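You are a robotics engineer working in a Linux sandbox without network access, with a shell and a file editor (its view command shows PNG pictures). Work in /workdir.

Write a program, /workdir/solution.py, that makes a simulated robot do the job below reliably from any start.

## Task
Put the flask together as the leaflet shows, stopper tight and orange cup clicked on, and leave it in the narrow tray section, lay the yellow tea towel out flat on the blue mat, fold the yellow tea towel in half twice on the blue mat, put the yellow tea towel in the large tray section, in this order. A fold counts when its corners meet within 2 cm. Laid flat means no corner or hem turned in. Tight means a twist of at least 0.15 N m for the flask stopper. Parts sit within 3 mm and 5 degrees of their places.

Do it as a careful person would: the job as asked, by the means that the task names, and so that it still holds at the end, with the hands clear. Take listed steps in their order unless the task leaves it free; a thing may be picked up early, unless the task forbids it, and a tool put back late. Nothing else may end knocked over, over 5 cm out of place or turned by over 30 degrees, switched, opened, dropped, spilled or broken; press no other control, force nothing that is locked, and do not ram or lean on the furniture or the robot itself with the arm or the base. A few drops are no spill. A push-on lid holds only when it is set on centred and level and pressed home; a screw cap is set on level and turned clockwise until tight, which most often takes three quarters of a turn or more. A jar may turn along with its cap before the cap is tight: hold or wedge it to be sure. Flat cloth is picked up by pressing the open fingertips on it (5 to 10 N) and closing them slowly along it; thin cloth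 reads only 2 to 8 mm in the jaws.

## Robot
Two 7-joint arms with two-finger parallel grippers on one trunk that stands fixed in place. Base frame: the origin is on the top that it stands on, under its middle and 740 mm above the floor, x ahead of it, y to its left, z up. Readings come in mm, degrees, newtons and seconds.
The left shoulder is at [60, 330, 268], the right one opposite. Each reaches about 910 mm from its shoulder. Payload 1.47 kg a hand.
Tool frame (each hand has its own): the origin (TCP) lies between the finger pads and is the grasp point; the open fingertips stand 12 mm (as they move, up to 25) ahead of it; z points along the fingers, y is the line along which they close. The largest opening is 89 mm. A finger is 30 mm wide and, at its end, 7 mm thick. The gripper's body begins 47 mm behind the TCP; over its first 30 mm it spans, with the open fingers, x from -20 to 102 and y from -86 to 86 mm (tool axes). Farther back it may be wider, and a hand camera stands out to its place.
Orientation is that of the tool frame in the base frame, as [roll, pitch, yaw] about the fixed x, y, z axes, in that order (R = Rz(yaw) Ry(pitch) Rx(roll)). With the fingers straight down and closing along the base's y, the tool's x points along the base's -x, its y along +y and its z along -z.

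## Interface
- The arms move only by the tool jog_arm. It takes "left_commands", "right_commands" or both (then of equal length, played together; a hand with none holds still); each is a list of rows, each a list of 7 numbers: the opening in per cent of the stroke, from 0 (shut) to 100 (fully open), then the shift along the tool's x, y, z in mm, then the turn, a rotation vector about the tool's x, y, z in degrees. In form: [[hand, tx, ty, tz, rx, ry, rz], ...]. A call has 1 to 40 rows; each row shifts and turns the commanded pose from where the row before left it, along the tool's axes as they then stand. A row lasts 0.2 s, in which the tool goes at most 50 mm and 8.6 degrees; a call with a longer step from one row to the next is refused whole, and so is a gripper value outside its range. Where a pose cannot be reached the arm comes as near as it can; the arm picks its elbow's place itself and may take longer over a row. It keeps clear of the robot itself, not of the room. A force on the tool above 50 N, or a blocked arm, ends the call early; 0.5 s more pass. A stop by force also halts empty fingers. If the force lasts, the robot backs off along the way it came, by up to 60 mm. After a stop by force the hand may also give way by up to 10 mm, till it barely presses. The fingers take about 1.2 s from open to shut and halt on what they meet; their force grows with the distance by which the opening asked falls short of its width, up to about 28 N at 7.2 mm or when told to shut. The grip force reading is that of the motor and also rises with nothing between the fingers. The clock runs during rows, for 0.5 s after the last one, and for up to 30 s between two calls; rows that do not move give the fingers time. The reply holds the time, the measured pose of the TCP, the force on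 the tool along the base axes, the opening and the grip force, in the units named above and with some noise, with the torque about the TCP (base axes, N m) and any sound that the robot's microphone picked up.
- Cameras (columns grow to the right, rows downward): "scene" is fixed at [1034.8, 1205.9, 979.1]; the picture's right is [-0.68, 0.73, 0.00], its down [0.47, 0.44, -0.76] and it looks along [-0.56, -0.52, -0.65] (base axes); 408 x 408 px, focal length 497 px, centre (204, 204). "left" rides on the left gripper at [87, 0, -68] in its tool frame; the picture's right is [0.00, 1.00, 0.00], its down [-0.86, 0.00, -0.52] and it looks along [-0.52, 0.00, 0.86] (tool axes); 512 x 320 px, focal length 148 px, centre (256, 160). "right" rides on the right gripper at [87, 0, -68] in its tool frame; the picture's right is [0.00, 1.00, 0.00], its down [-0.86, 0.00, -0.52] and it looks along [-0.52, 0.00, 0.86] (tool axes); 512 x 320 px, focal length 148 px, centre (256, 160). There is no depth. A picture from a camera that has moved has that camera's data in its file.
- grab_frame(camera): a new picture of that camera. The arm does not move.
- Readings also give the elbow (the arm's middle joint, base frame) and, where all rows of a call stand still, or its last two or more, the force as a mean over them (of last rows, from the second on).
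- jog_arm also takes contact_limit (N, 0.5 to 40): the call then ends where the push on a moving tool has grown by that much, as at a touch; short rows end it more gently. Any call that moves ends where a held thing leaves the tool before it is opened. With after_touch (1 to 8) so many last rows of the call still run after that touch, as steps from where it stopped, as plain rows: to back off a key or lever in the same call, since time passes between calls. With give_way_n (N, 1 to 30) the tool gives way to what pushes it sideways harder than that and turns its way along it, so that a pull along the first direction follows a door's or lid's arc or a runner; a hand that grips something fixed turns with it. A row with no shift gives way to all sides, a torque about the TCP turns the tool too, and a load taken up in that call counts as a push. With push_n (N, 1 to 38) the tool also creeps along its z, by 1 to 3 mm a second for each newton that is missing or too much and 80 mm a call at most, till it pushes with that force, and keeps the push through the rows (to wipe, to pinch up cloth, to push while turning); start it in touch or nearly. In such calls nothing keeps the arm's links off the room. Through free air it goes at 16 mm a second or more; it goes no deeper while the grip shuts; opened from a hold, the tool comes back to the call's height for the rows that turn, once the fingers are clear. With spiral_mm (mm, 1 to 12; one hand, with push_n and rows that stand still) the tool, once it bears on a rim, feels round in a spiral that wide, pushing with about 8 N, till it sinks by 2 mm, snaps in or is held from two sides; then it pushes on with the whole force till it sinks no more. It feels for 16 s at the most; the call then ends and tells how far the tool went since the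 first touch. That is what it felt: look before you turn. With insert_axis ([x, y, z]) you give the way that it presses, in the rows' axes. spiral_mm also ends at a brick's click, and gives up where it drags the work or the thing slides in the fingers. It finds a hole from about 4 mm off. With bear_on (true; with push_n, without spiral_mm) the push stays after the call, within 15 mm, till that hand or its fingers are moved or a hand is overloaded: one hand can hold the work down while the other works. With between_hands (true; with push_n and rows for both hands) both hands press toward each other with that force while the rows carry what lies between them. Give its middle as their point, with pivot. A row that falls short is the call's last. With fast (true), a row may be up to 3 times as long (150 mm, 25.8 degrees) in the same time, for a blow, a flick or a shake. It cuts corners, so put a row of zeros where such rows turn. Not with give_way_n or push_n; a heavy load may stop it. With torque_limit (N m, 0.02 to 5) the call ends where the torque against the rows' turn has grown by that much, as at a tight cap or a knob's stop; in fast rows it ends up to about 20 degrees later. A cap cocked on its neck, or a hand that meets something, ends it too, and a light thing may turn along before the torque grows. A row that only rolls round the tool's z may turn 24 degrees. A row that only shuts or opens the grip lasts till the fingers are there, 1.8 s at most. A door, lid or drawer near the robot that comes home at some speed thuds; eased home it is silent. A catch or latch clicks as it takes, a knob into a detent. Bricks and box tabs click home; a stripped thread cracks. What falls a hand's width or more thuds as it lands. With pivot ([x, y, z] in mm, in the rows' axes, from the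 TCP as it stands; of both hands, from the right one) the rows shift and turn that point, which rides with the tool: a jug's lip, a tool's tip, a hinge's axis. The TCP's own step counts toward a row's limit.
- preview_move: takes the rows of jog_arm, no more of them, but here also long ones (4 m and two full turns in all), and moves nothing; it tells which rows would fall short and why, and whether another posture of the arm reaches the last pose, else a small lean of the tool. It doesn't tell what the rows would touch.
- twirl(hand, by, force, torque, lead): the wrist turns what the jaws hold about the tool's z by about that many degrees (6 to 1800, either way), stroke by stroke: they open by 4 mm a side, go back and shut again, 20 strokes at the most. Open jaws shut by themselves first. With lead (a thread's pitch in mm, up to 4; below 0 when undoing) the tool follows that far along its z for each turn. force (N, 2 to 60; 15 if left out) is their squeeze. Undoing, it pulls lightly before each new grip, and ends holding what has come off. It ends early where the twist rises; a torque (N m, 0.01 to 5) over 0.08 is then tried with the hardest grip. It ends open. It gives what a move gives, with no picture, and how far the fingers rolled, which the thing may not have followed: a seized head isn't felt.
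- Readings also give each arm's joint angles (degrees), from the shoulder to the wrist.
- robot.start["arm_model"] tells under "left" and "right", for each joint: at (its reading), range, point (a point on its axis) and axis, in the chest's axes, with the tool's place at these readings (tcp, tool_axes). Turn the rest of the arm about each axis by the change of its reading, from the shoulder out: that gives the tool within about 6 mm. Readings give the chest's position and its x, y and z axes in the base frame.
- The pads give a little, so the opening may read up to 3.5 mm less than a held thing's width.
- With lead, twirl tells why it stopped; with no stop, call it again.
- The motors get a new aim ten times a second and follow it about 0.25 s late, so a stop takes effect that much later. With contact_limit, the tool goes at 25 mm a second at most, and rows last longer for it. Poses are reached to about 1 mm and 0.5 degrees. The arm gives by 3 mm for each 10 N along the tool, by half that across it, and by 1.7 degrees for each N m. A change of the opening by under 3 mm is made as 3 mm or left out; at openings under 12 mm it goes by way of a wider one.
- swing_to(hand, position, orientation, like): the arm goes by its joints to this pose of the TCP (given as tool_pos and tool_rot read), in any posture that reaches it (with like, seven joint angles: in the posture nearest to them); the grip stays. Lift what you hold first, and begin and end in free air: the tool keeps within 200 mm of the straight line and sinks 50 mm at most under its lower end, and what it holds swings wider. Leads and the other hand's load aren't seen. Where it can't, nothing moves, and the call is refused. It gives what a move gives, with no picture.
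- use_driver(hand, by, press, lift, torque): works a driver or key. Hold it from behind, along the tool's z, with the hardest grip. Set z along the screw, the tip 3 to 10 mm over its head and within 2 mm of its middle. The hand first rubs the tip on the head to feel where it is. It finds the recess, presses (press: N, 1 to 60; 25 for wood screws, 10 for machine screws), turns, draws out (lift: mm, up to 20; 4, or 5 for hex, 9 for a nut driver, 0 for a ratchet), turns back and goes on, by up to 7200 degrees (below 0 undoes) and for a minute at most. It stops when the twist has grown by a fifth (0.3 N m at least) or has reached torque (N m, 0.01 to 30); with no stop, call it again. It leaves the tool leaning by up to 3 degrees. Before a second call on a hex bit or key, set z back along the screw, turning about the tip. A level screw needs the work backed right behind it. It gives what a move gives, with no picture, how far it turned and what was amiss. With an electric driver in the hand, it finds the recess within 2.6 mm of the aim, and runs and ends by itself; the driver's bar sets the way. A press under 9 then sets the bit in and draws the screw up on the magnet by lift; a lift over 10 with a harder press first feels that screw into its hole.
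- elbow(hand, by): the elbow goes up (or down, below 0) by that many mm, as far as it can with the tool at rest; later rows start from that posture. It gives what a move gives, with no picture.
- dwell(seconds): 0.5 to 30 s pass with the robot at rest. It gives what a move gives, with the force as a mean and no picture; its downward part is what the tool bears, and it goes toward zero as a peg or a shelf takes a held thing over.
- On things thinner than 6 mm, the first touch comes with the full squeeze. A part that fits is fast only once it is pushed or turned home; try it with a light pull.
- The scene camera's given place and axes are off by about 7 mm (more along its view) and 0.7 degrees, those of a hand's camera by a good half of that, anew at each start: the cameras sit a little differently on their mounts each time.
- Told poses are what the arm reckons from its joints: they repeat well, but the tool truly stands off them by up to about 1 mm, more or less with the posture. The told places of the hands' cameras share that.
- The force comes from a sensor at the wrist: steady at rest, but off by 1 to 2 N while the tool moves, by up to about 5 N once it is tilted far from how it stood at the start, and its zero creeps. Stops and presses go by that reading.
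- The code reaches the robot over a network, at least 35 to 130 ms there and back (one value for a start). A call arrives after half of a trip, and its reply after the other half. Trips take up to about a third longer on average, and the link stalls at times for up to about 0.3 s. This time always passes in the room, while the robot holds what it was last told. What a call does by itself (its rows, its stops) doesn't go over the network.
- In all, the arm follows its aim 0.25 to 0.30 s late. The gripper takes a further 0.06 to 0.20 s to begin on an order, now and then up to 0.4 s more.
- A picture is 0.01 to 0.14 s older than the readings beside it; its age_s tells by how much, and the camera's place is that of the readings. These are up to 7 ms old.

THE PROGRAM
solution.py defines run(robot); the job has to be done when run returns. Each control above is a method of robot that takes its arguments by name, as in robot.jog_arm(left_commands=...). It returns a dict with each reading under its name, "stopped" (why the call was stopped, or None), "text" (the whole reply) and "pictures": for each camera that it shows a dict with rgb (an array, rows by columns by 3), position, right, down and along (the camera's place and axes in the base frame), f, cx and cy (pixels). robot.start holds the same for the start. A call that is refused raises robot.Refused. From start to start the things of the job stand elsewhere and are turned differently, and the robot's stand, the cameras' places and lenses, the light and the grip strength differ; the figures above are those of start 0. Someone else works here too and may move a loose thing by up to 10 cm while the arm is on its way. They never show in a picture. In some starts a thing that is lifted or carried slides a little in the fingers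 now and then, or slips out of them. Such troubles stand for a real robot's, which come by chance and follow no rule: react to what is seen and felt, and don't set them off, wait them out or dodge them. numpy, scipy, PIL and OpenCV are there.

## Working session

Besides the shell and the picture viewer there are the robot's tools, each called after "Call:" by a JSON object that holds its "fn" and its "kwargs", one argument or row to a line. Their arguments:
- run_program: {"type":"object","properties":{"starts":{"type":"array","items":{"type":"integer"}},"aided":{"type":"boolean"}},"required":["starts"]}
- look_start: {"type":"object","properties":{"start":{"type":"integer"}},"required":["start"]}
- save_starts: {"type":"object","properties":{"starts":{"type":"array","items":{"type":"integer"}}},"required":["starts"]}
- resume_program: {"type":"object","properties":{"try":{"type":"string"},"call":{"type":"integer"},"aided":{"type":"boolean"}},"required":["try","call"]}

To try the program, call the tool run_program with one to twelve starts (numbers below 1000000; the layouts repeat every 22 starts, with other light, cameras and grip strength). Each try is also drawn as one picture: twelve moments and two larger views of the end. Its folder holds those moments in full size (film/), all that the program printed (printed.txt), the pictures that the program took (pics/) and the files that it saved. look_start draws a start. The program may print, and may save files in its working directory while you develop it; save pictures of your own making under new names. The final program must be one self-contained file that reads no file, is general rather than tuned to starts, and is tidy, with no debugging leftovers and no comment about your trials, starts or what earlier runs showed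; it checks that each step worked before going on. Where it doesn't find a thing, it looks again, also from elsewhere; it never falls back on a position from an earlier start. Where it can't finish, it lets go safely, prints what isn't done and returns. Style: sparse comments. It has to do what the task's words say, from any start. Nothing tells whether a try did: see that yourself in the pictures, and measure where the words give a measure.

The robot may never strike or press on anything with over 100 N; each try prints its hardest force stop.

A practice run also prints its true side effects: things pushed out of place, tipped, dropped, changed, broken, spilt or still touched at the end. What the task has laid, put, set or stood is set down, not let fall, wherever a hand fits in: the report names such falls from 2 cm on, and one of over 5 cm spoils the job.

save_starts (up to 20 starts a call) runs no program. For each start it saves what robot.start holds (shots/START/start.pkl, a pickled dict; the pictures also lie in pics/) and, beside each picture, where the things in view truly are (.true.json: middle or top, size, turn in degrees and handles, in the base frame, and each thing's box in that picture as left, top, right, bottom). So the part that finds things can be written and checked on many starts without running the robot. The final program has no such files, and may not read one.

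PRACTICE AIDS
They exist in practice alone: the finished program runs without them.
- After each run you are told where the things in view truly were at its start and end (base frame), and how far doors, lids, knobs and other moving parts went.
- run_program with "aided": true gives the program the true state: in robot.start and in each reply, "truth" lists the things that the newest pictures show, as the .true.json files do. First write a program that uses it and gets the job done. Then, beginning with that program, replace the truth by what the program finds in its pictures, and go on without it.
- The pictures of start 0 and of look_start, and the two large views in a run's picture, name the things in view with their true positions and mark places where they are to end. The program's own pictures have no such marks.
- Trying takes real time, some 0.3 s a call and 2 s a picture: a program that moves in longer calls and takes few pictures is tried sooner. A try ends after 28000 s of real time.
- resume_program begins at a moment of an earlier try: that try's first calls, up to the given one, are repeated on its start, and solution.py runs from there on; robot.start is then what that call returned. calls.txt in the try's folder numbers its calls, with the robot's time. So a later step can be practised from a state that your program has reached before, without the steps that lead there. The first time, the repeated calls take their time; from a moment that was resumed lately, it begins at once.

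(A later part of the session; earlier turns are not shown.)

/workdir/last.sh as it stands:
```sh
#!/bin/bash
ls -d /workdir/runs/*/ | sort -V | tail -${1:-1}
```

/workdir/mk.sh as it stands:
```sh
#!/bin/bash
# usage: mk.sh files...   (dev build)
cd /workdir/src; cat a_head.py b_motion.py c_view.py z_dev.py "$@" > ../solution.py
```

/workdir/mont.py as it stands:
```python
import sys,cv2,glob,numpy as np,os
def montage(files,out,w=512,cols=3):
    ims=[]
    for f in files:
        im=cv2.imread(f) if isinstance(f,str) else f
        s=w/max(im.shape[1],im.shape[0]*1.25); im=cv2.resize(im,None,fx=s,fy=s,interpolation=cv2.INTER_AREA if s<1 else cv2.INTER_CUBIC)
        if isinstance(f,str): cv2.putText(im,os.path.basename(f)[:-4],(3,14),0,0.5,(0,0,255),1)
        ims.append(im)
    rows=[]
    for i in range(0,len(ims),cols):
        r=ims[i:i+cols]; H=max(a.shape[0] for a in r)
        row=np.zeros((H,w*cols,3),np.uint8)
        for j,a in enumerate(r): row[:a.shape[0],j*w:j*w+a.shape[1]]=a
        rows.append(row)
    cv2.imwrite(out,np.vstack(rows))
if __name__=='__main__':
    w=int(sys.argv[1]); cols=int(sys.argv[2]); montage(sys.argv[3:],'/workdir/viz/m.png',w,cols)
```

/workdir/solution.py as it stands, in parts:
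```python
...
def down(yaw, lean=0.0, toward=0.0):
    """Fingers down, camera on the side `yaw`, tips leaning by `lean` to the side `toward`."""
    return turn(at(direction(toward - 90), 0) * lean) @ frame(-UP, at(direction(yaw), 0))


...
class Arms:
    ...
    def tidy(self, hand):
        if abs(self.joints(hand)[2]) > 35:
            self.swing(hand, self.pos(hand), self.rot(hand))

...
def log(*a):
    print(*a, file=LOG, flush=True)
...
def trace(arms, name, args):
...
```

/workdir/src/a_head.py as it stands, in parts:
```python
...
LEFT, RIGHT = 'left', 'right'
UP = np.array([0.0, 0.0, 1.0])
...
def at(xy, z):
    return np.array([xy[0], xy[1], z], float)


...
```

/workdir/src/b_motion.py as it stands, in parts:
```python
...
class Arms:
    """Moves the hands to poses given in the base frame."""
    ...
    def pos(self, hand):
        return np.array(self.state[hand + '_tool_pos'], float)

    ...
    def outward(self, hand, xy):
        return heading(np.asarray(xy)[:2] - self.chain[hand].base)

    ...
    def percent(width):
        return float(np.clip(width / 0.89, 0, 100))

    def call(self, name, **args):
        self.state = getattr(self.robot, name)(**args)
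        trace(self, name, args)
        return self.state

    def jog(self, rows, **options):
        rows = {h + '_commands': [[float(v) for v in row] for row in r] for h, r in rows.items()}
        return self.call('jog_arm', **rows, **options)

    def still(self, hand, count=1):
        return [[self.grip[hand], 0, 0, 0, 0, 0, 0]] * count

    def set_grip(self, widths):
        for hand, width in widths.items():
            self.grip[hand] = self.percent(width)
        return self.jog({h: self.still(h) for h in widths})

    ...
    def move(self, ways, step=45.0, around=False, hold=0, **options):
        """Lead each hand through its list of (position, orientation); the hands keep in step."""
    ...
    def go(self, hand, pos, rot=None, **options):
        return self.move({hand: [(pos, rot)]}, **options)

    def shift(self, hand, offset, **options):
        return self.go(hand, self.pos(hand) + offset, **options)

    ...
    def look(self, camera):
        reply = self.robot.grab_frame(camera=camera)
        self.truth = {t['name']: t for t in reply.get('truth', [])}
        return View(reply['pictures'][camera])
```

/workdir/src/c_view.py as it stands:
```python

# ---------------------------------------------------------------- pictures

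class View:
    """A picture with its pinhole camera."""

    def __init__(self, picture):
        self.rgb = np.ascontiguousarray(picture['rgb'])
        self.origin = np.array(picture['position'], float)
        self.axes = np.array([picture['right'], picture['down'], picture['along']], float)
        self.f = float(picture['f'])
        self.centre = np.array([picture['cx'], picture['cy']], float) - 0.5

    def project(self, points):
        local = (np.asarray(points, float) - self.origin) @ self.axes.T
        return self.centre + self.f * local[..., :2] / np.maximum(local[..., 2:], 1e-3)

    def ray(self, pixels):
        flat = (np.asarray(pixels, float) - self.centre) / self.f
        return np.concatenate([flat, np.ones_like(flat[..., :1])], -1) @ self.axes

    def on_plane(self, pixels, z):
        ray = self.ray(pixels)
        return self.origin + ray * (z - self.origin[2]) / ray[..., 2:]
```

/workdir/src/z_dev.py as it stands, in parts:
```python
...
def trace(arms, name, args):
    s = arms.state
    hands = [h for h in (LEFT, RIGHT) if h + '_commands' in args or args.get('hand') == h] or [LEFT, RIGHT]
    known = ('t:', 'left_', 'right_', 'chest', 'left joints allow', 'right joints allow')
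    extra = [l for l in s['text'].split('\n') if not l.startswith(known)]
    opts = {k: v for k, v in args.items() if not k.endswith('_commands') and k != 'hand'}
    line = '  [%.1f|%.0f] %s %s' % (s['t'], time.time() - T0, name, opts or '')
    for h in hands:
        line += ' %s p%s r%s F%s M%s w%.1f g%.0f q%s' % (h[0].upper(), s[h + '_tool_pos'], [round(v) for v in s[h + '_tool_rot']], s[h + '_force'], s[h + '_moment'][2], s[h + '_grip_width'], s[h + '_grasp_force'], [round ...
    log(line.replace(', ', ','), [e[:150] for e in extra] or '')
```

View /workdir/viz/m.png

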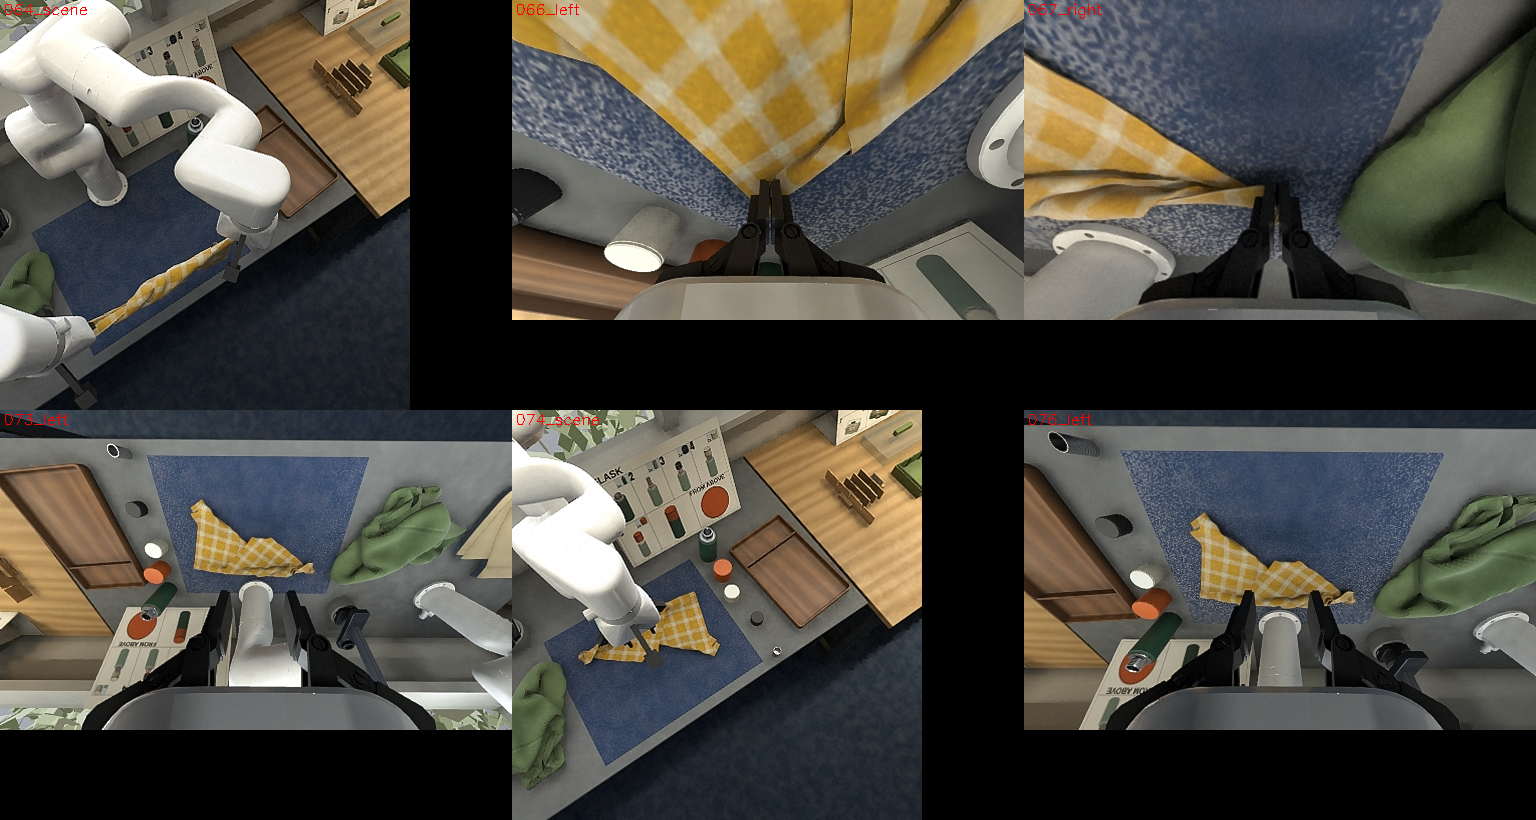

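```bash
cd /workdir
cat > t_col.py <<'E'
import pickle,numpy as np,cv2,glob
from mont import montage
ims=[]
for i in [0,2,3,5,7,9,12,15,17,19,22,24]:
    s=pickle.load(open(f'shots/{i}/start.pkl','rb'))
    im=s['pictures']['right']['rgb']
    ims.append(im[:,:,::-1].copy())
    print(i,[s['pictures'][c]['rgb'][300:315,220:290].reshape(-1,3).mean(0).round() for c in ('left','right')])
montage(ims,'viz/m.png',400,4)
E
python3 t_col.py
```

```text
0 [array([255., 255., 255.]), array([254., 254., 254.])]
2 [array([254., 254., 254.]), array([215., 220., 221.])]
3 [array([142., 140., 131.]), array([254., 254., 254.])]
5 [array([135., 130., 127.]), array([254., 254., 254.])]
7 [array([108., 108., 103.]), array([131., 128., 126.])]
9 [array([139., 138., 135.]), array([225., 223., 221.])]
12 [array([239., 235., 232.]), array([254., 254., 247.])]
15 [array([139., 135., 128.]), array([255., 255., 255.])]
17 [array([165., 167., 157.]), array([235., 231., 229.])]
19 [array([43., 46., 46.]), array([242., 242., 242.])]
22 [array([155., 147., 133.]), array([238., 232., 226.])]
24 [array([245., 248., 250.]), array([248., 248., 249.])]
```

View /workdir/viz/m.png

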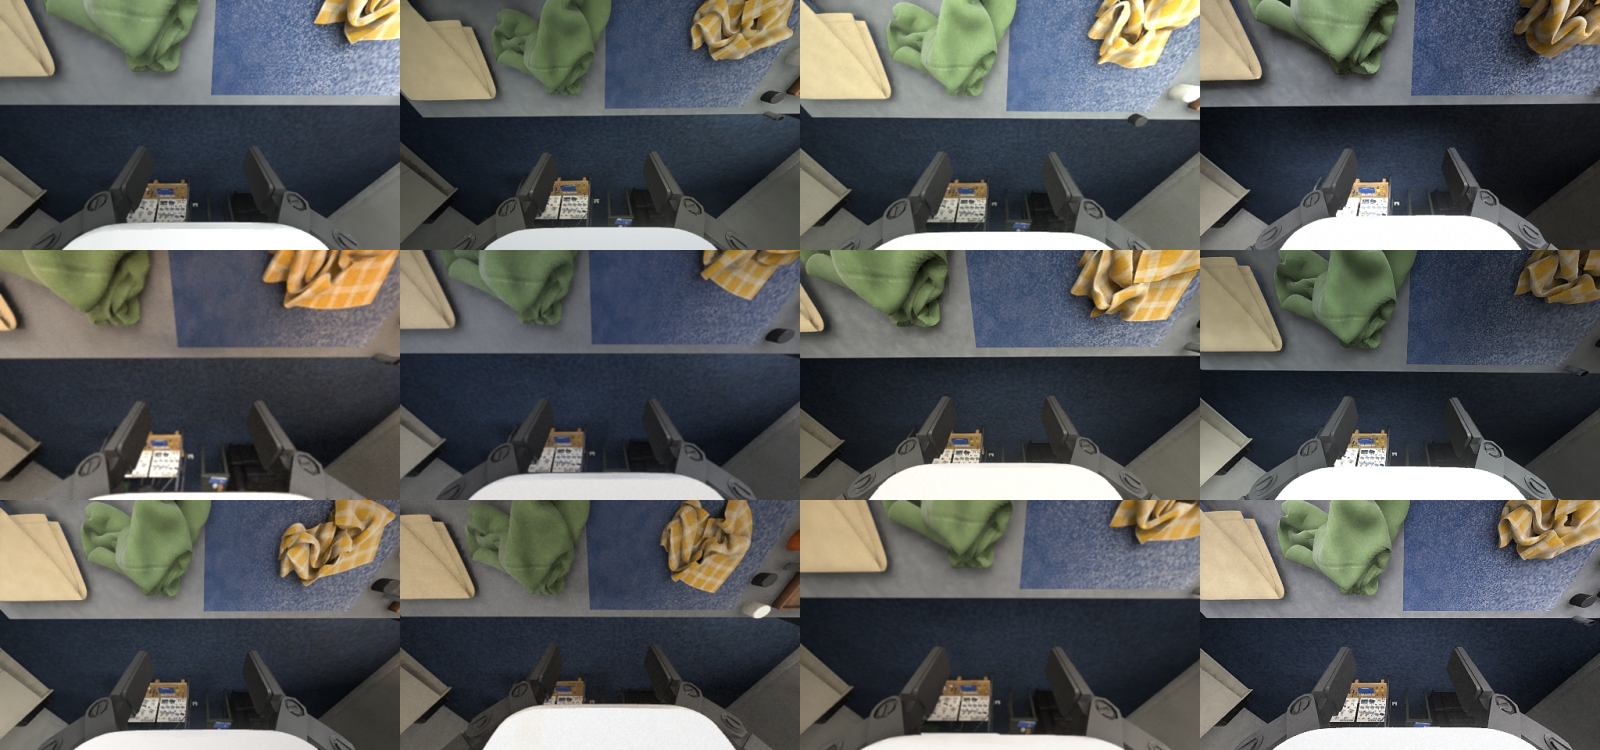

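```bash
cd /workdir; cat > t_cam.py <<'E'
import pickle,numpy as np
from scipy.spatial.transform import Rotation as Ro
for i in range(0,26,2):
    s=pickle.load(open(f'shots/{i}/start.pkl','rb'))
    o=[]
    for h in ('left','right'):
        R=Ro.from_euler('xyz',s[h+'_tool_rot'],degrees=True).as_matrix(); p=s['pictures'][h]
        o+=[(R.T@(p['position']-s[h+'_tool_pos'])).round(1),(R.T@p['along']).round(3),(R.T@p['right']).round(3)]
    print(i,*o)
E
python3 t_cam.py
```

```text
0 [ 86.9  -0.3 -67.6] [-0.517 -0.001  0.856] [-0.     1.     0.001] [ 86.   -0.7 -67.5] [-0.517 -0.001  0.856] [-0.001  1.     0.   ]
2 [ 86.2  -0.1 -67.4] [-0.518  0.001  0.855] [ 0.001  1.    -0.001] [ 86.8   1.1 -67.6] [-0.518  0.001  0.856] [ 0.001  1.    -0.001]
4 [ 86.4  -0.4 -67.7] [-0.518 -0.002  0.856] [-0.002  1.     0.002] [ 85.6   0.2 -67.1] [-0.518 -0.002  0.855] [-0.001  1.     0.002]
6 [ 86.5  -0.3 -67.6] [-0.517 -0.     0.856] [-0.001  1.    -0.   ] [ 85.8  -0.2 -67.4] [-0.518 -0.     0.856] [-0.001  1.    -0.   ]
8 [ 85.9   0.1 -67.5] [-0.516 -0.001  0.856] [0.001 1.    0.001] [ 87.    0.9 -67.6] [-0.517 -0.001  0.856] [0.    1.    0.001]
10 [ 86.2   0.3 -67.4] [-0.518 -0.002  0.855] [-0.002  1.     0.001] [ 86.7   0.7 -67.5] [-0.518 -0.001  0.856] [-0.002  1.     0.001]
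12 [ 86.5  -0.3 -67.7] [-0.517 -0.002  0.856] [-0.     1.     0.002] [ 85.7   0.1 -67.6] [-0.517 -0.002  0.856] [-0.001  1.     0.002]
14 [ 86.7   0.4 -67.9] [-0.515 -0.001  0.857] [-0.001  1.     0.001] [ 87.4  -0.4 -67.5] [-0.516 -0.002  0.857] [-0.002  1.     0.001]
16 [ 86.8  -0.4 -67.3] [-0.518 -0.002  0.856] [0.    1.    0.002] [ 85.7  -0.2 -67.2] [-0.518 -0.003  0.855] [-0.001  1.     0.003]
18 [ 86.6  -0.5 -67.6] [-0.516 -0.     0.856] [-0.  1. -0.] [ 85.6   0.  -67.5] [-0.516  0.     0.857] [-0.001  1.    -0.001]
20 [ 87.   -0.1 -67.8] [-0.518 -0.002  0.855] [-0.     1.     0.001] [ 86.3  -1.  -67.3] [-0.518 -0.001  0.855] [-0.     1.     0.001]
22 [ 87.    0.4 -67.5] [-0.518 -0.     0.855] [-0.  1. -0.] [ 86.8  -0.9 -67.3] [-0.519 -0.     0.855] [0. 1. 0.]
24 [ 86.6   0.4 -67.7] [-0.518  0.002  0.856] [-0.     1.    -0.002] [ 87.4  -0.3 -67.4] [-0.519  0.002  0.855] [-0.     1.    -0.002]
```

```bash
cd /workdir; python3 - <<'E'
s=open('src/z_dev.py').read()
s=s.replace("if k != 'hand'}","if k != 'hand'}").replace("not k.endswith('_commands') and k != 'hand'","not k.endswith('_commands') and k not in ('hand', 'position', 'orientation', 'like')")
s=s.replace("'right joints allow')","'right joints allow', 'stops so far', 'hardest press')")
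open('src/z_dev.py','w').write(s)
E
cat > src/x4.py <<'E'

def tr(arms, *names):
    for n in names:
        t = arms.truth.get(n)
        log('   TRUTH', n, t and (t['centre'], t['tilt'], t['yaw'], t['foot_top_z']))

def fetch(arms, name, yaw, tip, opening):
    t = arms.truth[name]; xy = np.array(t['centre'][:2]); top = t['foot_top_z'][1]
    arms.grip[LEFT] = arms.percent(opening)
    arms.go(LEFT, at(xy, 240), down(yaw), around=True)
    arms.go(LEFT, at(xy, top + 70))
    arms.look(LEFT)
    arms.go(LEFT, at(xy, tip + 24), step=25)
    arms.set_grip({LEFT: 0})
    arms.look(LEFT); tr(arms, name)
    arms.go(LEFT, at(xy, 240), step=35)

def run(robot):
    arms = Arms(robot)
    arms.go(LEFT, at(arms.pos(LEFT), 350))
    arms.move({LEFT: [(at((330, 400), 350), down(0))], RIGHT: [(at((330, -60), 300), down(50))]}, around=True)
    arms.look(LEFT); arms.look(RIGHT)
    arms.go(LEFT, at((300, 600), 230), down(90), around=True); arms.look(LEFT)
    arms.go(LEFT, at((300, 620), 230), down(-90), around=True); arms.look(LEFT)
    arms.go(LEFT, at((380, 480), 200), down(150), around=True); arms.look(LEFT)
    arms.go(LEFT, at((300, 620), 230), down(0), around=True); arms.look(LEFT)
    F = np.array(arms.truth['flask body']['centre'][:2])
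    arms.go(LEFT, at(F, 200), down(0), around=True); arms.look(LEFT)
    arms.go(LEFT, at(F + (-40, 0), 200), down(0)); arms.look(LEFT)
    arms.go(LEFT, at((300, 620), 240), down(0), around=True); arms.look(LEFT)
    fetch(arms, 'tea strainer', 60, 30, 45)
    arms.go(LEFT, at(F, 240), down(60), around=True)
    arms.go(LEFT, at(F, 136 + 54 + 6)); arms.look(LEFT)
    arms.go(LEFT, at(F, 150), step=5, contact_limit=3); arms.look(LEFT); tr(arms, 'tea strainer', 'flask body')
    arms.set_grip({LEFT: 45})
    arms.go(LEFT, at(F, 230)); arms.look(LEFT); tr(arms, 'tea strainer', 'flask body')
    arms.go(LEFT, at((300, 620), 240), down(0), around=True); arms.look(LEFT)
    fetch(arms, 'flask stopper', 90, 12, 60)
    y0 = arms.outward(LEFT, F) + 160
    arms.go(LEFT, at(F, 240), down(y0), around=True)
    arms.go(LEFT, at(F, 136 + 36 + 6)); arms.look(LEFT)
    arms.go(LEFT, at(F, 140), step=5, contact_limit=3); arms.look(LEFT); tr(arms, 'flask stopper', 'flask body')
    for stroke in range(3):
        for k in range(8):
            arms.jog({LEFT: [[0, 0, 0, 0, 0, 0, 13]] * 3}, push_n=15, torque_limit=0.3)
            if arms.state['stopped']: break
        arms.look(LEFT); tr(arms, 'flask stopper', 'flask body')
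        if arms.state['stopped']: break
        z = arms.pos(LEFT)[2] + 4
        arms.set_grip({LEFT: 55})
        arms.go(LEFT, at(F, z), down(y0))
        arms.set_grip({LEFT: 0})
    arms.set_grip({LEFT: 60})
    arms.go(LEFT, at(F, 240)); arms.look(LEFT); tr(arms, 'flask stopper', 'flask body')
    arms.go(LEFT, at((300, 620), 240), down(0), around=True); arms.look(LEFT)
    fetch(arms, 'white cup', 90, 22, 66)
    arms.go(LEFT, at(F, 240), down(60), around=True)
    arms.go(LEFT, at(F, 205)); arms.look(LEFT)
    arms.go(LEFT, at(F, 140), step=5, contact_limit=3); arms.look(LEFT); tr(arms, 'white cup', 'flask body')
    arms.set_grip({LEFT: 66})
    arms.go(LEFT, at(F, 250)); arms.look(LEFT); tr(arms, 'white cup', 'flask body')
    arms.go(LEFT, at((300, 620), 240), down(0), around=True); arms.look(LEFT)
    fetch(arms, 'orange cup', 0, 30, 78)
    arms.go(LEFT, at(F, 240), down(0), around=True)
    arms.go(LEFT, at(F, 220)); arms.look(LEFT)
    arms.go(LEFT, at(F, 140), step=5, contact_limit=3); arms.look(LEFT); tr(arms, 'orange cup', 'flask body')
    for n in (10, 18, 26, 34):
        arms.jog({LEFT: arms.still(LEFT, 4)}, push_n=n)
        if 'click' in arms.state['text']: break
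    arms.look(LEFT); tr(arms, 'orange cup', 'flask body')
    arms.shift(LEFT, UP * 20, step=5)
    arms.call('dwell', seconds=0.5)
    arms.look(LEFT); tr(arms, 'orange cup', 'flask body')
    arms.shift(LEFT, UP * 30, step=15)
    N = arms.truth['narrow tray section']['top']
    arms.go(LEFT, at(N, arms.pos(LEFT)[2]), step=30)
    arms.shift(LEFT, -UP * 60, step=5, contact_limit=4)
    arms.set_grip({LEFT: 80})
    arms.shift(LEFT, UP * 70)
    arms.look(LEFT); tr(arms, 'orange cup', 'flask body', 'white cup', 'flask stopper', 'tea strainer')
    arms.look('scene')
E
./mk.sh x4.py
```

```text
(no output)
```

Call:
{"fn": "run_program", "kwargs": {
  "starts": [2,7],
  "aided": true
}}

```text
start 2: the program ran to its end; ended at 191 s after 132 calls; force stops 0; side effects: none; picture: runs/008_start2/film.png
truly, at the start (base frame, mm): narrow tray section top [130.0, 823.0, 6.0], turned 86.0 degrees; flask body middle [106.0, 649.0, 68.0], turned -89.0 degrees; tea strainer middle [500.0, 694.0, 21.0], turned 52.0 degrees; white cup middle [308.0, 642.0, 20.0], turned 81.0 degrees; flask stopper middle [429.0, 644.0, 16.0], turned 40.0 degrees; orange cup middle [199.0, 641.0, 26.0], turned -113.0 degrees; yellow tea towel middle [230.0, 400.0, 20.0], its own corners [[256.0, 375.0, 2.0], [186.0, 320.0, 2.0], [237.0, 408.0, 27.0], [278.0, 554.0, 2.0]], 26% lying open; blue mat top [267.0, 327.0, 1.0], turned 90.0 degrees; large tray section top [299.0, 812.0, 6.0], turned 86.0 degrees; flask leaflet middle [-73.0, 646.0, 133.0], turned 91.0 degrees; picnic tray middle [257.0, 815.0, 14.0], turned 86.0 degrees; green shorts middle [281.0, -72.0, 30.0], its own corners (two of the hem, then the upper outer ends) [[232.0, -30.0, 1.0], [252.0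, -138.0, 1.0], [270.0, -158.0, 35.0], [178.0, -68.0, 2.0]], the middle of its top edge [308.0, -154.0, 49.0], 23% lying open
truly, at the end (base frame, mm): flask body middle [127.0, 822.0, 74.0], turned 73.0 degrees; orange cup middle [127.0, 822.0, 144.0], turned -103.0 degrees; yellow tea towel middle [230.0, 400.0, 20.0], its own corners [[256.0, 375.0, 2.0], [186.0, 320.0, 2.0], [237.0, 408.0, 27.0], [278.0, 554.0, 2.0]], 26% lying open; blue mat top [267.0, 327.0, 1.0], turned 90.0 degrees; large tray section top [299.0, 812.0, 6.0], turned 86.0 degrees; picnic tray middle [257.0, 815.0, 14.0], turned 86.0 degrees; green shorts middle [281.0, -72.0, 30.0], its own corners (two of the hem, then the upper outer ends) [[232.0, -30.0, 1.0], [252.0, -138.0, 1.0], [270.0, -158.0, 35.0], [178.0, -68.0, 2.0]], the middle of its top edge [308.0, -154.0, 49.0], 23% lying open; flask leaflet middle [-73.0, 646.0, 133.0], turned 91.0 degrees; long divider middle [172.0, 1161.0, 27.0], turned 180.0 degrees; short divider middle [172.0, 1193.0, 27.0], turned -180.0 degrees; short divider middle [172.0, 1225.0, 27.0], turned -180.0 degrees

start 7: the program ran to its end; ended at 195 s after 132 calls; force stops 0; side effects: none; picture: runs/008_start7/film.png
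truly, at the start (base frame, mm): narrow tray section top [174.0, 774.0, 6.0], turned 92.0 degrees; flask body middle [129.0, 602.0, 68.0], turned 78.0 degrees; tea strainer middle [499.0, 586.0, 21.0], turned 38.0 degrees; white cup middle [288.0, 591.0, 20.0], turned 71.0 degrees; flask stopper middle [398.0, 590.0, 16.0], turned -27.0 degrees; orange cup middle [211.0, 595.0, 26.0], turned 96.0 degrees; yellow tea towel middle [287.0, 313.0, 20.0], its own corners [[329.0, 278.0, 2.0], [247.0, 232.0, 2.0], [202.0, 308.0, 2.0], [369.0, 470.0, 2.0]], 30% lying open; blue mat top [267.0, 277.0, 1.0], turned 90.0 degrees; large tray section top [343.0, 780.0, 6.0], turned 92.0 degrees; flask leaflet middle [-47.0, 659.0, 133.0], turned 88.0 degrees; green shorts middle [281.0, -122.0, 30.0], its own corners (two of the hem, then the upper outer ends) [[232.0, -80.0, 1.0], [252.0, -188.0, 1.0], [270.0, -208.0, 35.0], [178.0, -118.0, 2.0]], the middle of its top edge [308.0, -204.0, 49.0], 23% lying open; picnic tray middle [301.0, 778.0, 14.0], turned 92.0 degrees
truly, at the end (base frame, mm): narrow tray section top [174.0, 774.0, 6.0], turned 92.0 degrees; flask body middle [163.0, 593.0, 68.0], turned 58.0 degrees; white cup middle [273.0, 587.0, 20.0], turned 78.0 degrees; flask stopper middle [163.0, 593.0, 134.0], turned 64.0 degrees; orange cup middle [219.0, 607.0, 28.0], turned 91.0 degrees; yellow tea towel middle [287.0, 313.0, 20.0], its own corners [[329.0, 278.0, 2.0], [247.0, 232.0, 2.0], [202.0, 308.0, 2.0], [369.0, 470.0, 2.0]], 30% lying open; blue mat top [267.0, 277.0, 1.0], turned 90.0 degrees; large tray section top [343.0, 780.0, 6.0], turned 92.0 degrees; picnic tray middle [301.0, 778.0, 14.0], turned 92.0 degrees; flask leaflet middle [-47.0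, 659.0, 133.0], turned 88.0 degrees; green shorts middle [281.0, -122.0, 30.0], its own corners (two of the hem, then the upper outer ends) [[232.0, -80.0, 1.0], [252.0, -188.0, 1.0], [270.0, -208.0, 35.0], [178.0, -118.0, 2.0]], the middle of its top edge [308.0, -204.0, 49.0], 23% lying open; long divider middle [172.0, 1111.0, 27.0], turned 180.0 degrees; short divider middle [172.0, 1143.0, 27.0], turned 180.0 degrees; short divider middle [172.0, 1175.0, 27.0], turned 180.0 degrees; divider stand middle [172.0, 1175.0, 10.0], turned 90.0 degrees
```

```bash
cd /workdir; d=$(./last.sh 2 | head -1); echo $d; sed 's/ q\[[^]]*\]//; s/jog_arm//' $d/trace.txt | cut -c1-200 | tail -n +10;  python3 mont.py 400 4 $(ls $d/pics/*.png | tail -n +4 | head -24)
```

```text
/workdir/runs/008_start2/
  [33.4|43]   L p[499.8,694.7,240.1] r[-180,0,60] F[0.0,0.5,-0.7] M0.0 w45.2 g0 
  [35.4|46]   L p[501.8,692.9,112.8] r[180,0,60] F[0.2,0.0,0.0] M-0.01 w45.2 g0 
  [36.7|49]   L p[499.5,694.2,54.3] r[180,0,60] F[0.1,0.1,0.2] M0.0 w45.2 g0 
  [38.1|50]   L p[499.2,693.9,53.9] r[180,0,60] F[0.2,0.0,0.0] M0.0 w21.6 g28 
   TRUTH tea strainer ([500.0, 694.0, 21.0], 0, 52.0, [0.0, 42.0])
  [39.9|54]   L p[500.0,694.8,240.0] r[-180,0,60] F[0.2,-0.2,-0.5] M-0.01 w21.6 g28 
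  [42.9|59]   L p[106.0,649.9,239.4] r[180,0,60] F[0.3,0.1,-0.1] M-0.01 w21.2 g28 
  [43.8|60]   L p[106.0,648.9,196.0] r[180,0,60] F[0.2,0.2,-0.2] M0.0 w21.2 g28 
  [46.4|65]  {'contact_limit': 3} L p[106.6,650.0,161.1] r[180,0,60] F[0.0,-0.3,0.7] M0.0 w21.2 g28 ["stopped in row 10 (left hand): the force on the tool changed by as much as was asked; the commande
   TRUTH tea strainer ([107.0, 650.0, 128.0], 1, 46.0, [107.0, 149.0])
   TRUTH flask body ([106.0, 650.0, 68.0], 0, -89.0, [0.0, 136.0])
  [47.8|67]   L p[106.5,649.1,160.9] r[180,0,60] F[0.3,0.0,0.0] M-0.01 w44.4 g0 
  [49.0|68]   L p[105.8,648.4,230.0] r[180,0,60] F[0.1,0.1,-0.3] M0.0 w44.4 g0 
   TRUTH tea strainer ([106.0, 649.0, 125.0], 0, 45.0, [104.0, 146.0])
   TRUTH flask body ([106.0, 650.0, 68.0], 0, -89.0, [0.0, 136.0])
  [51.3|71]   L p[299.7,620.2,239.6] r[-180,0,0] F[0.5,0.5,-0.4] M-0.01 w44.4 g0 
  [54.5|74]   L p[429.2,645.0,239.8] r[180,0,90] F[0.0,0.0,0.0] M-0.01 w59.7 g0 
  [56.1|76]   L p[429.0,643.3,100.8] r[-180,0,90] F[-0.2,0.2,-0.3] M0.0 w59.7 g0 
  [57.5|78]   L p[429.3,644.3,36.6] r[-180,0,90] F[0.0,0.1,-0.1] M-0.01 w59.7 g0 
  [59.1|81]   L p[429.3,644.4,36.8] r[180,0,90] F[0.1,0.1,0.1] M0.0 w38.1 g28 
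   TRUTH flask stopper ([429.0, 644.0, 16.0], 0, 39.0, [0.0, 31.0])
  [60.9|86]   L p[427.5,643.7,239.7] r[-180,0,90] F[-0.2,0.3,-0.3] M-0.01 w38.1 g28 
  [65.3|95]   L p[106.5,647.9,238.2] r[-180,0,-118] F[0.3,0.1,-0.2] M-0.01 w38.1 g28 
  [66.3|97]   L p[105.1,648.9,178.1] r[-180,0,-118] F[0.4,0.2,-0.1] M0.0 w38.1 g28 
  [68.1|102]  {'contact_limit': 3} L p[106.2,648.9,161.4] r[-180,0,-118] F[0.5,0.1,0.6] M-0.01 w38.1 g28 ["stopped in row 5 (left hand): the force on the tool changed by as much as was asked; the comm
   TRUTH flask stopper ([106.0, 650.0, 140.0], 0, -169.0, [124.0, 156.0])
   TRUTH flask body ([107.0, 650.0, 68.0], 0, -89.0, [0.0, 136.0])
  [69.3|107]  {'push_n': 15,'torque_limit': 0.3} L p[106.3,651.1,161.1] r[180,1,-157] F[-2.2,-1.5,14.6] M0.01 w38.1 g28 
  [70.5|110]  {'push_n': 15,'torque_limit': 0.3} L p[106.0,651.7,160.7] r[180,1,164] F[-2.0,-0.1,14.3] M0.01 w38.1 g28 
  [71.7|113]  {'push_n': 15,'torque_limit': 0.3} L p[106.2,652.1,160.3] r[180,0,125] F[-1.0,-0.4,14.7] M0.01 w38.1 g28 
  [72.9|115]  {'push_n': 15,'torque_limit': 0.3} L p[106.4,652.0,160.0] r[180,-1,86] F[0.0,1.6,13.4] M0.02 w38.1 g28 
  [74.1|118]  {'push_n': 15,'torque_limit': 0.3} L p[106.7,652.1,159.6] r[180,-1,47] F[1.7,0.0,14.7] M0.03 w38.1 g28 
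  [75.3|120]  {'push_n': 15,'torque_limit': 0.3} L p[106.9,651.8,159.2] r[180,-1,8] F[1.3,-0.2,15.5] M0.02 w38.1 g28 
  [76.5|123]  {'push_n': 15,'torque_limit': 0.3} L p[106.5,651.3,158.9] r[-180,0,-31] F[0.7,0.9,13.3] M0.01 w38.1 g28 
  [77.7|125]  {'push_n': 15,'torque_limit': 0.3} L p[106.6,651.2,158.5] r[-180,0,-70] F[-1.0,0.4,16.3] M0.01 w38.1 g28 
   TRUTH flask stopper ([107.0, 652.0, 137.0], 0, -121.0, [122.0, 153.0])
   TRUTH flask body ([107.0, 652.0, 68.0], 0, -94.0, [0.0, 136.0])
  [79.4|128]   L p[106.4,651.7,158.5] r[-180,0,-70] F[0.4,0.2,0.2] M-0.01 w55.3 g0 
  [87.6|135]   L p[105.7,645.3,154.2] r[180,0,-118] F[0.2,0.2,-0.1] M0.0 w55.3 g0 
  [89.5|138]   L p[105.4,645.6,154.9] r[180,0,-118] F[-0.1,0.3,0.2] M0.01 w38.4 g27 
  [90.9|141]  {'push_n': 15,'torque_limit': 0.3} L p[105.9,649.6,154.7] r[179,0,-157] F[-2.9,0.9,15.1] M0.02 w38.4 g27 
  [92.1|145]  {'push_n': 15,'torque_limit': 0.3} L p[105.4,650.6,155.0] r[179,0,164] F[-1.6,3.2,13.8] M0.02 w38.4 g27 
  [93.3|148]  {'push_n': 15,'torque_limit': 0.3} L p[106.8,651.3,155.1] r[179,-1,125] F[-0.2,4.5,14.5] M0.03 w38.4 g27 
  [94.5|152]  {'push_n': 15,'torque_limit': 0.3} L p[107.1,650.8,155.0] r[179,-2,86] F[1.9,3.4,16.1] M0.03 w38.4 g28 
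  [95.7|156]  {'push_n': 15,'torque_limit': 0.3} L p[107.6,650.0,154.8] r[-180,-1,47] F[3.4,3.4,16.4] M0.02 w38.4 g27 
  [96.9|159]  {'push_n': 15,'torque_limit': 0.3} L p[107.7,649.4,153.8] r[-179,0,8] F[2.9,1.8,15.1] M0.01 w38.4 g27 
  [98.1|162]  {'push_n': 15,'torque_limit': 0.3} L p[107.3,648.8,153.4] r[-179,0,-31] F[2.1,-0.3,15.1] M0.01 w38.4 g27 
  [99.3|166]  {'push_n': 15,'torque_limit': 0.3} L p[107.1,647.7,152.5] r[-179,1,-70] F[1.6,-0.8,15.1] M0.01 w38.4 g27 
   TRUTH flask stopper ([106.0, 653.0, 136.0], 2, -73.0, [119.0, 152.0])
   TRUTH flask body ([107.0, 652.0, 69.0], 2, -105.0, [0.0, 138.0])
  [101.5|171]   L p[107.3,647.4,152.5] r[-180,1,-70] F[0.1,0.4,0.0] M-0.01 w55.3 g0 
  [109.9|178]   L p[104.8,647.1,149.1] r[-180,-1,-118] F[0.0,0.0,0.1] M0.0 w55.3 g0 
  [111.3|180]   L p[104.9,647.1,149.5] r[-180,-1,-118] F[0.3,-0.1,0.2] M0.0 w38.4 g28 
  [112.5|184]  {'push_n': 15,'torque_limit': 0.3} L p[104.3,649.4,148.5] r[-180,0,-157] F[-2.0,-2.5,14.3] M0.02 w38.4 g28 
  [113.7|187]  {'push_n': 15,'torque_limit': 0.3} L p[104.1,651.1,148.0] r[180,0,164] F[-1.8,2.3,13.0] M0.02 w38.4 g28 
  [115.0|190]  {'push_n': 15,'torque_limit': 0.3} L p[105.5,652.4,148.1] r[180,0,125] F[0.3,4.0,15.0] M0.06 w38.4 g28 
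  [116.2|193]  {'push_n': 15,'torque_limit': 0.3} L p[105.1,650.1,147.1] r[180,0,86] F[1.7,-1.5,14.9] M0.08 w38.1 g28 
  [117.4|196]  {'push_n': 15,'torque_limit': 0.3} L p[104.9,650.8,147.0] r[180,0,47] F[1.5,0.1,15.9] M0.13 w38.1 g28 
  [118.8|200]  {'push_n': 15,'torque_limit': 0.3} L p[104.7,650.1,146.8] r[180,0,8] F[-1.2,-1.5,14.6] M0.08 w38.1 g28 
  [120.0|202]  {'push_n': 15,'torque_limit': 0.3} L p[104.8,651.1,146.6] r[180,0,-31] F[1.1,0.3,14.4] M0.14 w38.1 g28 
  [121.2|205]  {'push_n': 15,'torque_limit': 0.3} L p[105.2,650.3,146.4] r[-180,0,-70] F[1.7,-0.1,15.2] M0.1 w38.1 g28 
   TRUTH flask stopper ([104.0, 655.0, 134.0], 0, -19.0, [118.0, 149.0])
   TRUTH flask body ([104.0, 655.0, 68.0], 0, 69.0, [0.0, 136.0])
  [123.3|209]   L p[104.9,649.8,146.4] r[-180,0,-70] F[0.0,0.3,0.1] M0.0 w55.3 g0 
  [131.7|216]   L p[104.4,646.4,142.9] r[-180,-1,-118] F[0.1,0.2,0.0] M-0.01 w55.3 g0 
  [133.6|220]   L p[104.1,647.3,143.4] r[-180,-1,-118] F[-0.5,-0.1,2.7] M-0.01 w38.4 g27 
  [134.8|222]   L p[104.1,646.5,142.4] r[-180,-1,-118] F[0.2,0.4,-0.2] M0.0 w59.7 g0 
  [136.0|224]   L p[107.0,648.4,240.1] r[-180,-1,-118] F[0.3,0.2,-0.4] M-0.01 w59.2 g0 
   TRUTH flask stopper ([105.0, 653.0, 134.0], 0, -18.0, [118.0, 149.0])
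   TRUTH flask body ([105.0, 653.0, 68.0], 0, 70.0, [0.0, 136.0])
  [142.8|232]   L p[299.6,621.1,239.8] r[-180,0,0] F[0.1,0.3,-0.3] M-0.01 w59.7 g0 
  [145.7|236]   L p[308.1,642.2,239.2] r[-179,0,90] F[0.5,0.2,-0.5] M-0.01 w66.5 g0 
  [147.0|238]   L p[308.2,642.5,110.9] r[-180,0,90] F[0.3,0.3,0.0] M-0.01 w66.5 g0 
  [148.3|240]   L p[308.1,642.4,44.8] r[-180,0,90] F[0.2,0.3,-0.2] M0.0 w66.5 g0 
  [150.2|243]   L p[308.0,641.9,45.8] r[-180,0,90] F[0.4,0.3,-0.2] M-0.01 w46.4 g27 
   TRUTH white cup ([308.0, 642.0, 21.0], 0, 81.0, [1.0, 41.0])
  [152.1|246]   L p[306.8,640.9,239.7] r[-180,0,90] F[0.5,0.4,-0.6] M0.0 w46.4 g28 
  [153.7|249]   L p[106.5,649.4,239.5] r[180,0,60] F[0.3,0.1,0.1] M-0.01 w46.4 g27 
  [154.5|250]   L p[106.0,648.8,204.9] r[-180,0,60] F[0.3,0.4,-0.3] M0.0 w46.4 g27 
  [156.0|253]  {'contact_limit': 3} L p[106.1,650.0,193.5] r[-180,0,60] F[-0.1,0.7,-0.3] M0.0 w46.4 g27 ["stopped in row 4 (left hand): the force on the tool changed by as much as was asked; the comma
   TRUTH white cup ([106.0, 650.0, 168.0], 1, 51.0, [148.0, 189.0])
   TRUTH flask body ([106.0, 653.0, 68.0], 0, 70.0, [0.0, 136.0])
  [157.4|255]   L p[106.1,650.0,193.5] r[-180,0,60] F[0.3,0.3,-0.1] M0.0 w66.5 g0 
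  [159.2|257]   L p[105.8,648.6,249.3] r[-180,0,60] F[0.1,0.4,-0.2] M0.0 w66.5 g0 
   TRUTH white cup ([105.0, 652.0, 137.0], 0, 58.0, [117.0, 157.0])
   TRUTH flask body ([105.0, 653.0, 68.0], 0, 70.0, [0.0, 136.0])
  [161.5|260]   L p[300.5,620.0,240.4] r[-180,0,0] F[0.2,0.5,-0.6] M0.01 w66.5 g0 
  [162.9|262]   L p[198.2,640.2,239.2] r[180,0,0] F[0.3,0.3,-0.1] M-0.01 w77.5 g0 
  [164.1|264]   L p[198.1,641.8,123.0] r[180,0,0] F[-0.1,0.3,-0.2] M-0.01 w77.5 g0 
  [165.4|266]   L p[200.0,640.7,53.2] r[-180,0,0] F[0.6,0.5,-0.3] M-0.01 w77.5 g0 
  [167.3|268]   L p[200.1,640.7,53.3] r[-180,0,0] F[0.3,0.2,0.1] M-0.01 w58.0 g27 
   TRUTH orange cup ([199.0, 641.0, 26.0], 0, -113.0, [0.0, 52.0])
  [169.3|272]   L p[198.7,641.9,239.7] r[-180,0,0] F[0.1,0.3,-0.6] M0.0 w58.0 g27 
  [170.5|274]   L p[105.5,648.2,239.7] r[180,0,0] F[-0.1,0.4,-0.4] M-0.01 w57.6 g27 
  [171.3|275]   L p[105.7,649.3,220.4] r[180,0,0] F[0.2,0.1,-0.5] M0.0 w57.6 g26 
  [174.5|283]  {'contact_limit': 3} L p[106.7,649.9,170.2] r[-180,0,0] F[0.0,0.9,0.1] M0.0 w57.6 g26 ["stopped in row 13 (left hand): the force on the tool changed by as much as was asked; the command
   TRUTH orange cup ([106.0, 650.0, 143.0], 0, -110.0, [117.0, 169.0])
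   TRUTH flask body ([105.0, 652.0, 68.0], 0, 70.0, [0.0, 136.0])
  [176.0|287]  {'push_n': 10} L p[106.4,651.3,166.3] r[-180,0,0] F[0.6,0.7,10.6] M0.0 w57.6 g27 
  [177.4|290]  {'push_n': 18} L p[106.8,651.9,165.2] r[-180,0,0] F[-1.1,-1.5,16.8] M0.0 w57.6 g26 ['heard: snap']
  [178.8|292]  {'push_n': 26} L p[107.0,652.0,160.9] r[-180,0,0] F[-0.5,-3.0,21.1] M-0.06 w57.6 g27 
  [180.2|295]  {'push_n': 34} L p[107.1,652.7,146.4] r[-180,0,0] F[0.4,-2.0,19.4] M-0.1 w56.8 g25 
   TRUTH orange cup ([106.0, 653.0, 138.0], 0, -104.0, [112.0, 164.0])
   TRUTH flask body ([106.0, 653.0, 68.0], 0, 72.0, [0.0, 136.0])
  [181.6|299]   L p[106.4,648.8,155.1] r[180,0,0] F[0.4,0.4,-3.0] M-0.01 w56.8 g24 
  [182.7|300] dwell {'seconds': 0.5} L p[106.1,649.7,156.0] r[-180,0,0] F[0.1,0.3,-3.2] M0.0 w56.8 g24 R p[330.0,-59.8,300.9] r[180,0,50] F[0.2,0.7,0.2] M0.01 w88.7 g0 q[35,-19,9,124,3,75,-8] 
   TRUTH orange cup ([105.0, 650.0, 148.0], 1, -104.0, [121.0, 174.0])
   TRUTH flask body ([104.0, 649.0, 77.0], 1, 72.0, [9.0, 146.0])
  [183.8|303]   L p[106.2,648.8,186.9] r[-180,0,0] F[0.2,0.4,-3.0] M0.0 w56.8 g24 
  [185.7|308]   L p[130.0,823.6,186.5] r[180,0,0] F[0.3,0.0,-3.3] M0.0 w56.8 g25 
  [188.0|313]  {'contact_limit': 4} L p[128.8,823.1,153.0] r[180,0,0] F[0.2,0.5,-2.3] M0.01 w56.8 g25 ["stopped in row 9 (left hand): the force on the tool changed by as much as was asked; the command
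  [189.4|315]   L p[129.6,823.3,153.1] r[180,0,0] F[0.3,0.4,-0.1] M0.0 w80.1 g0 
  [190.4|315]   L p[129.9,823.2,222.7] r[-180,0,0] F[0.3,0.5,-0.5] M-0.01 w80.1 g0 
   TRUTH orange cup ([127.0, 822.0, 144.0], 0, -103.0, [118.0, 170.0])
   TRUTH flask body ([127.0, 822.0, 74.0], 0, 73.0, [6.0, 142.0])
   TRUTH white cup ([126.0, 822.0, 143.0], 0, 62.0, [123.0, 163.0])
   TRUTH flask stopper ([127.0, 822.0, 140.0], 0, -15.0, [124.0, 155.0])
   TRUTH tea strainer ([128.0, 823.0, 131.0], 0, -155.0, [110.0, 152.0])
```

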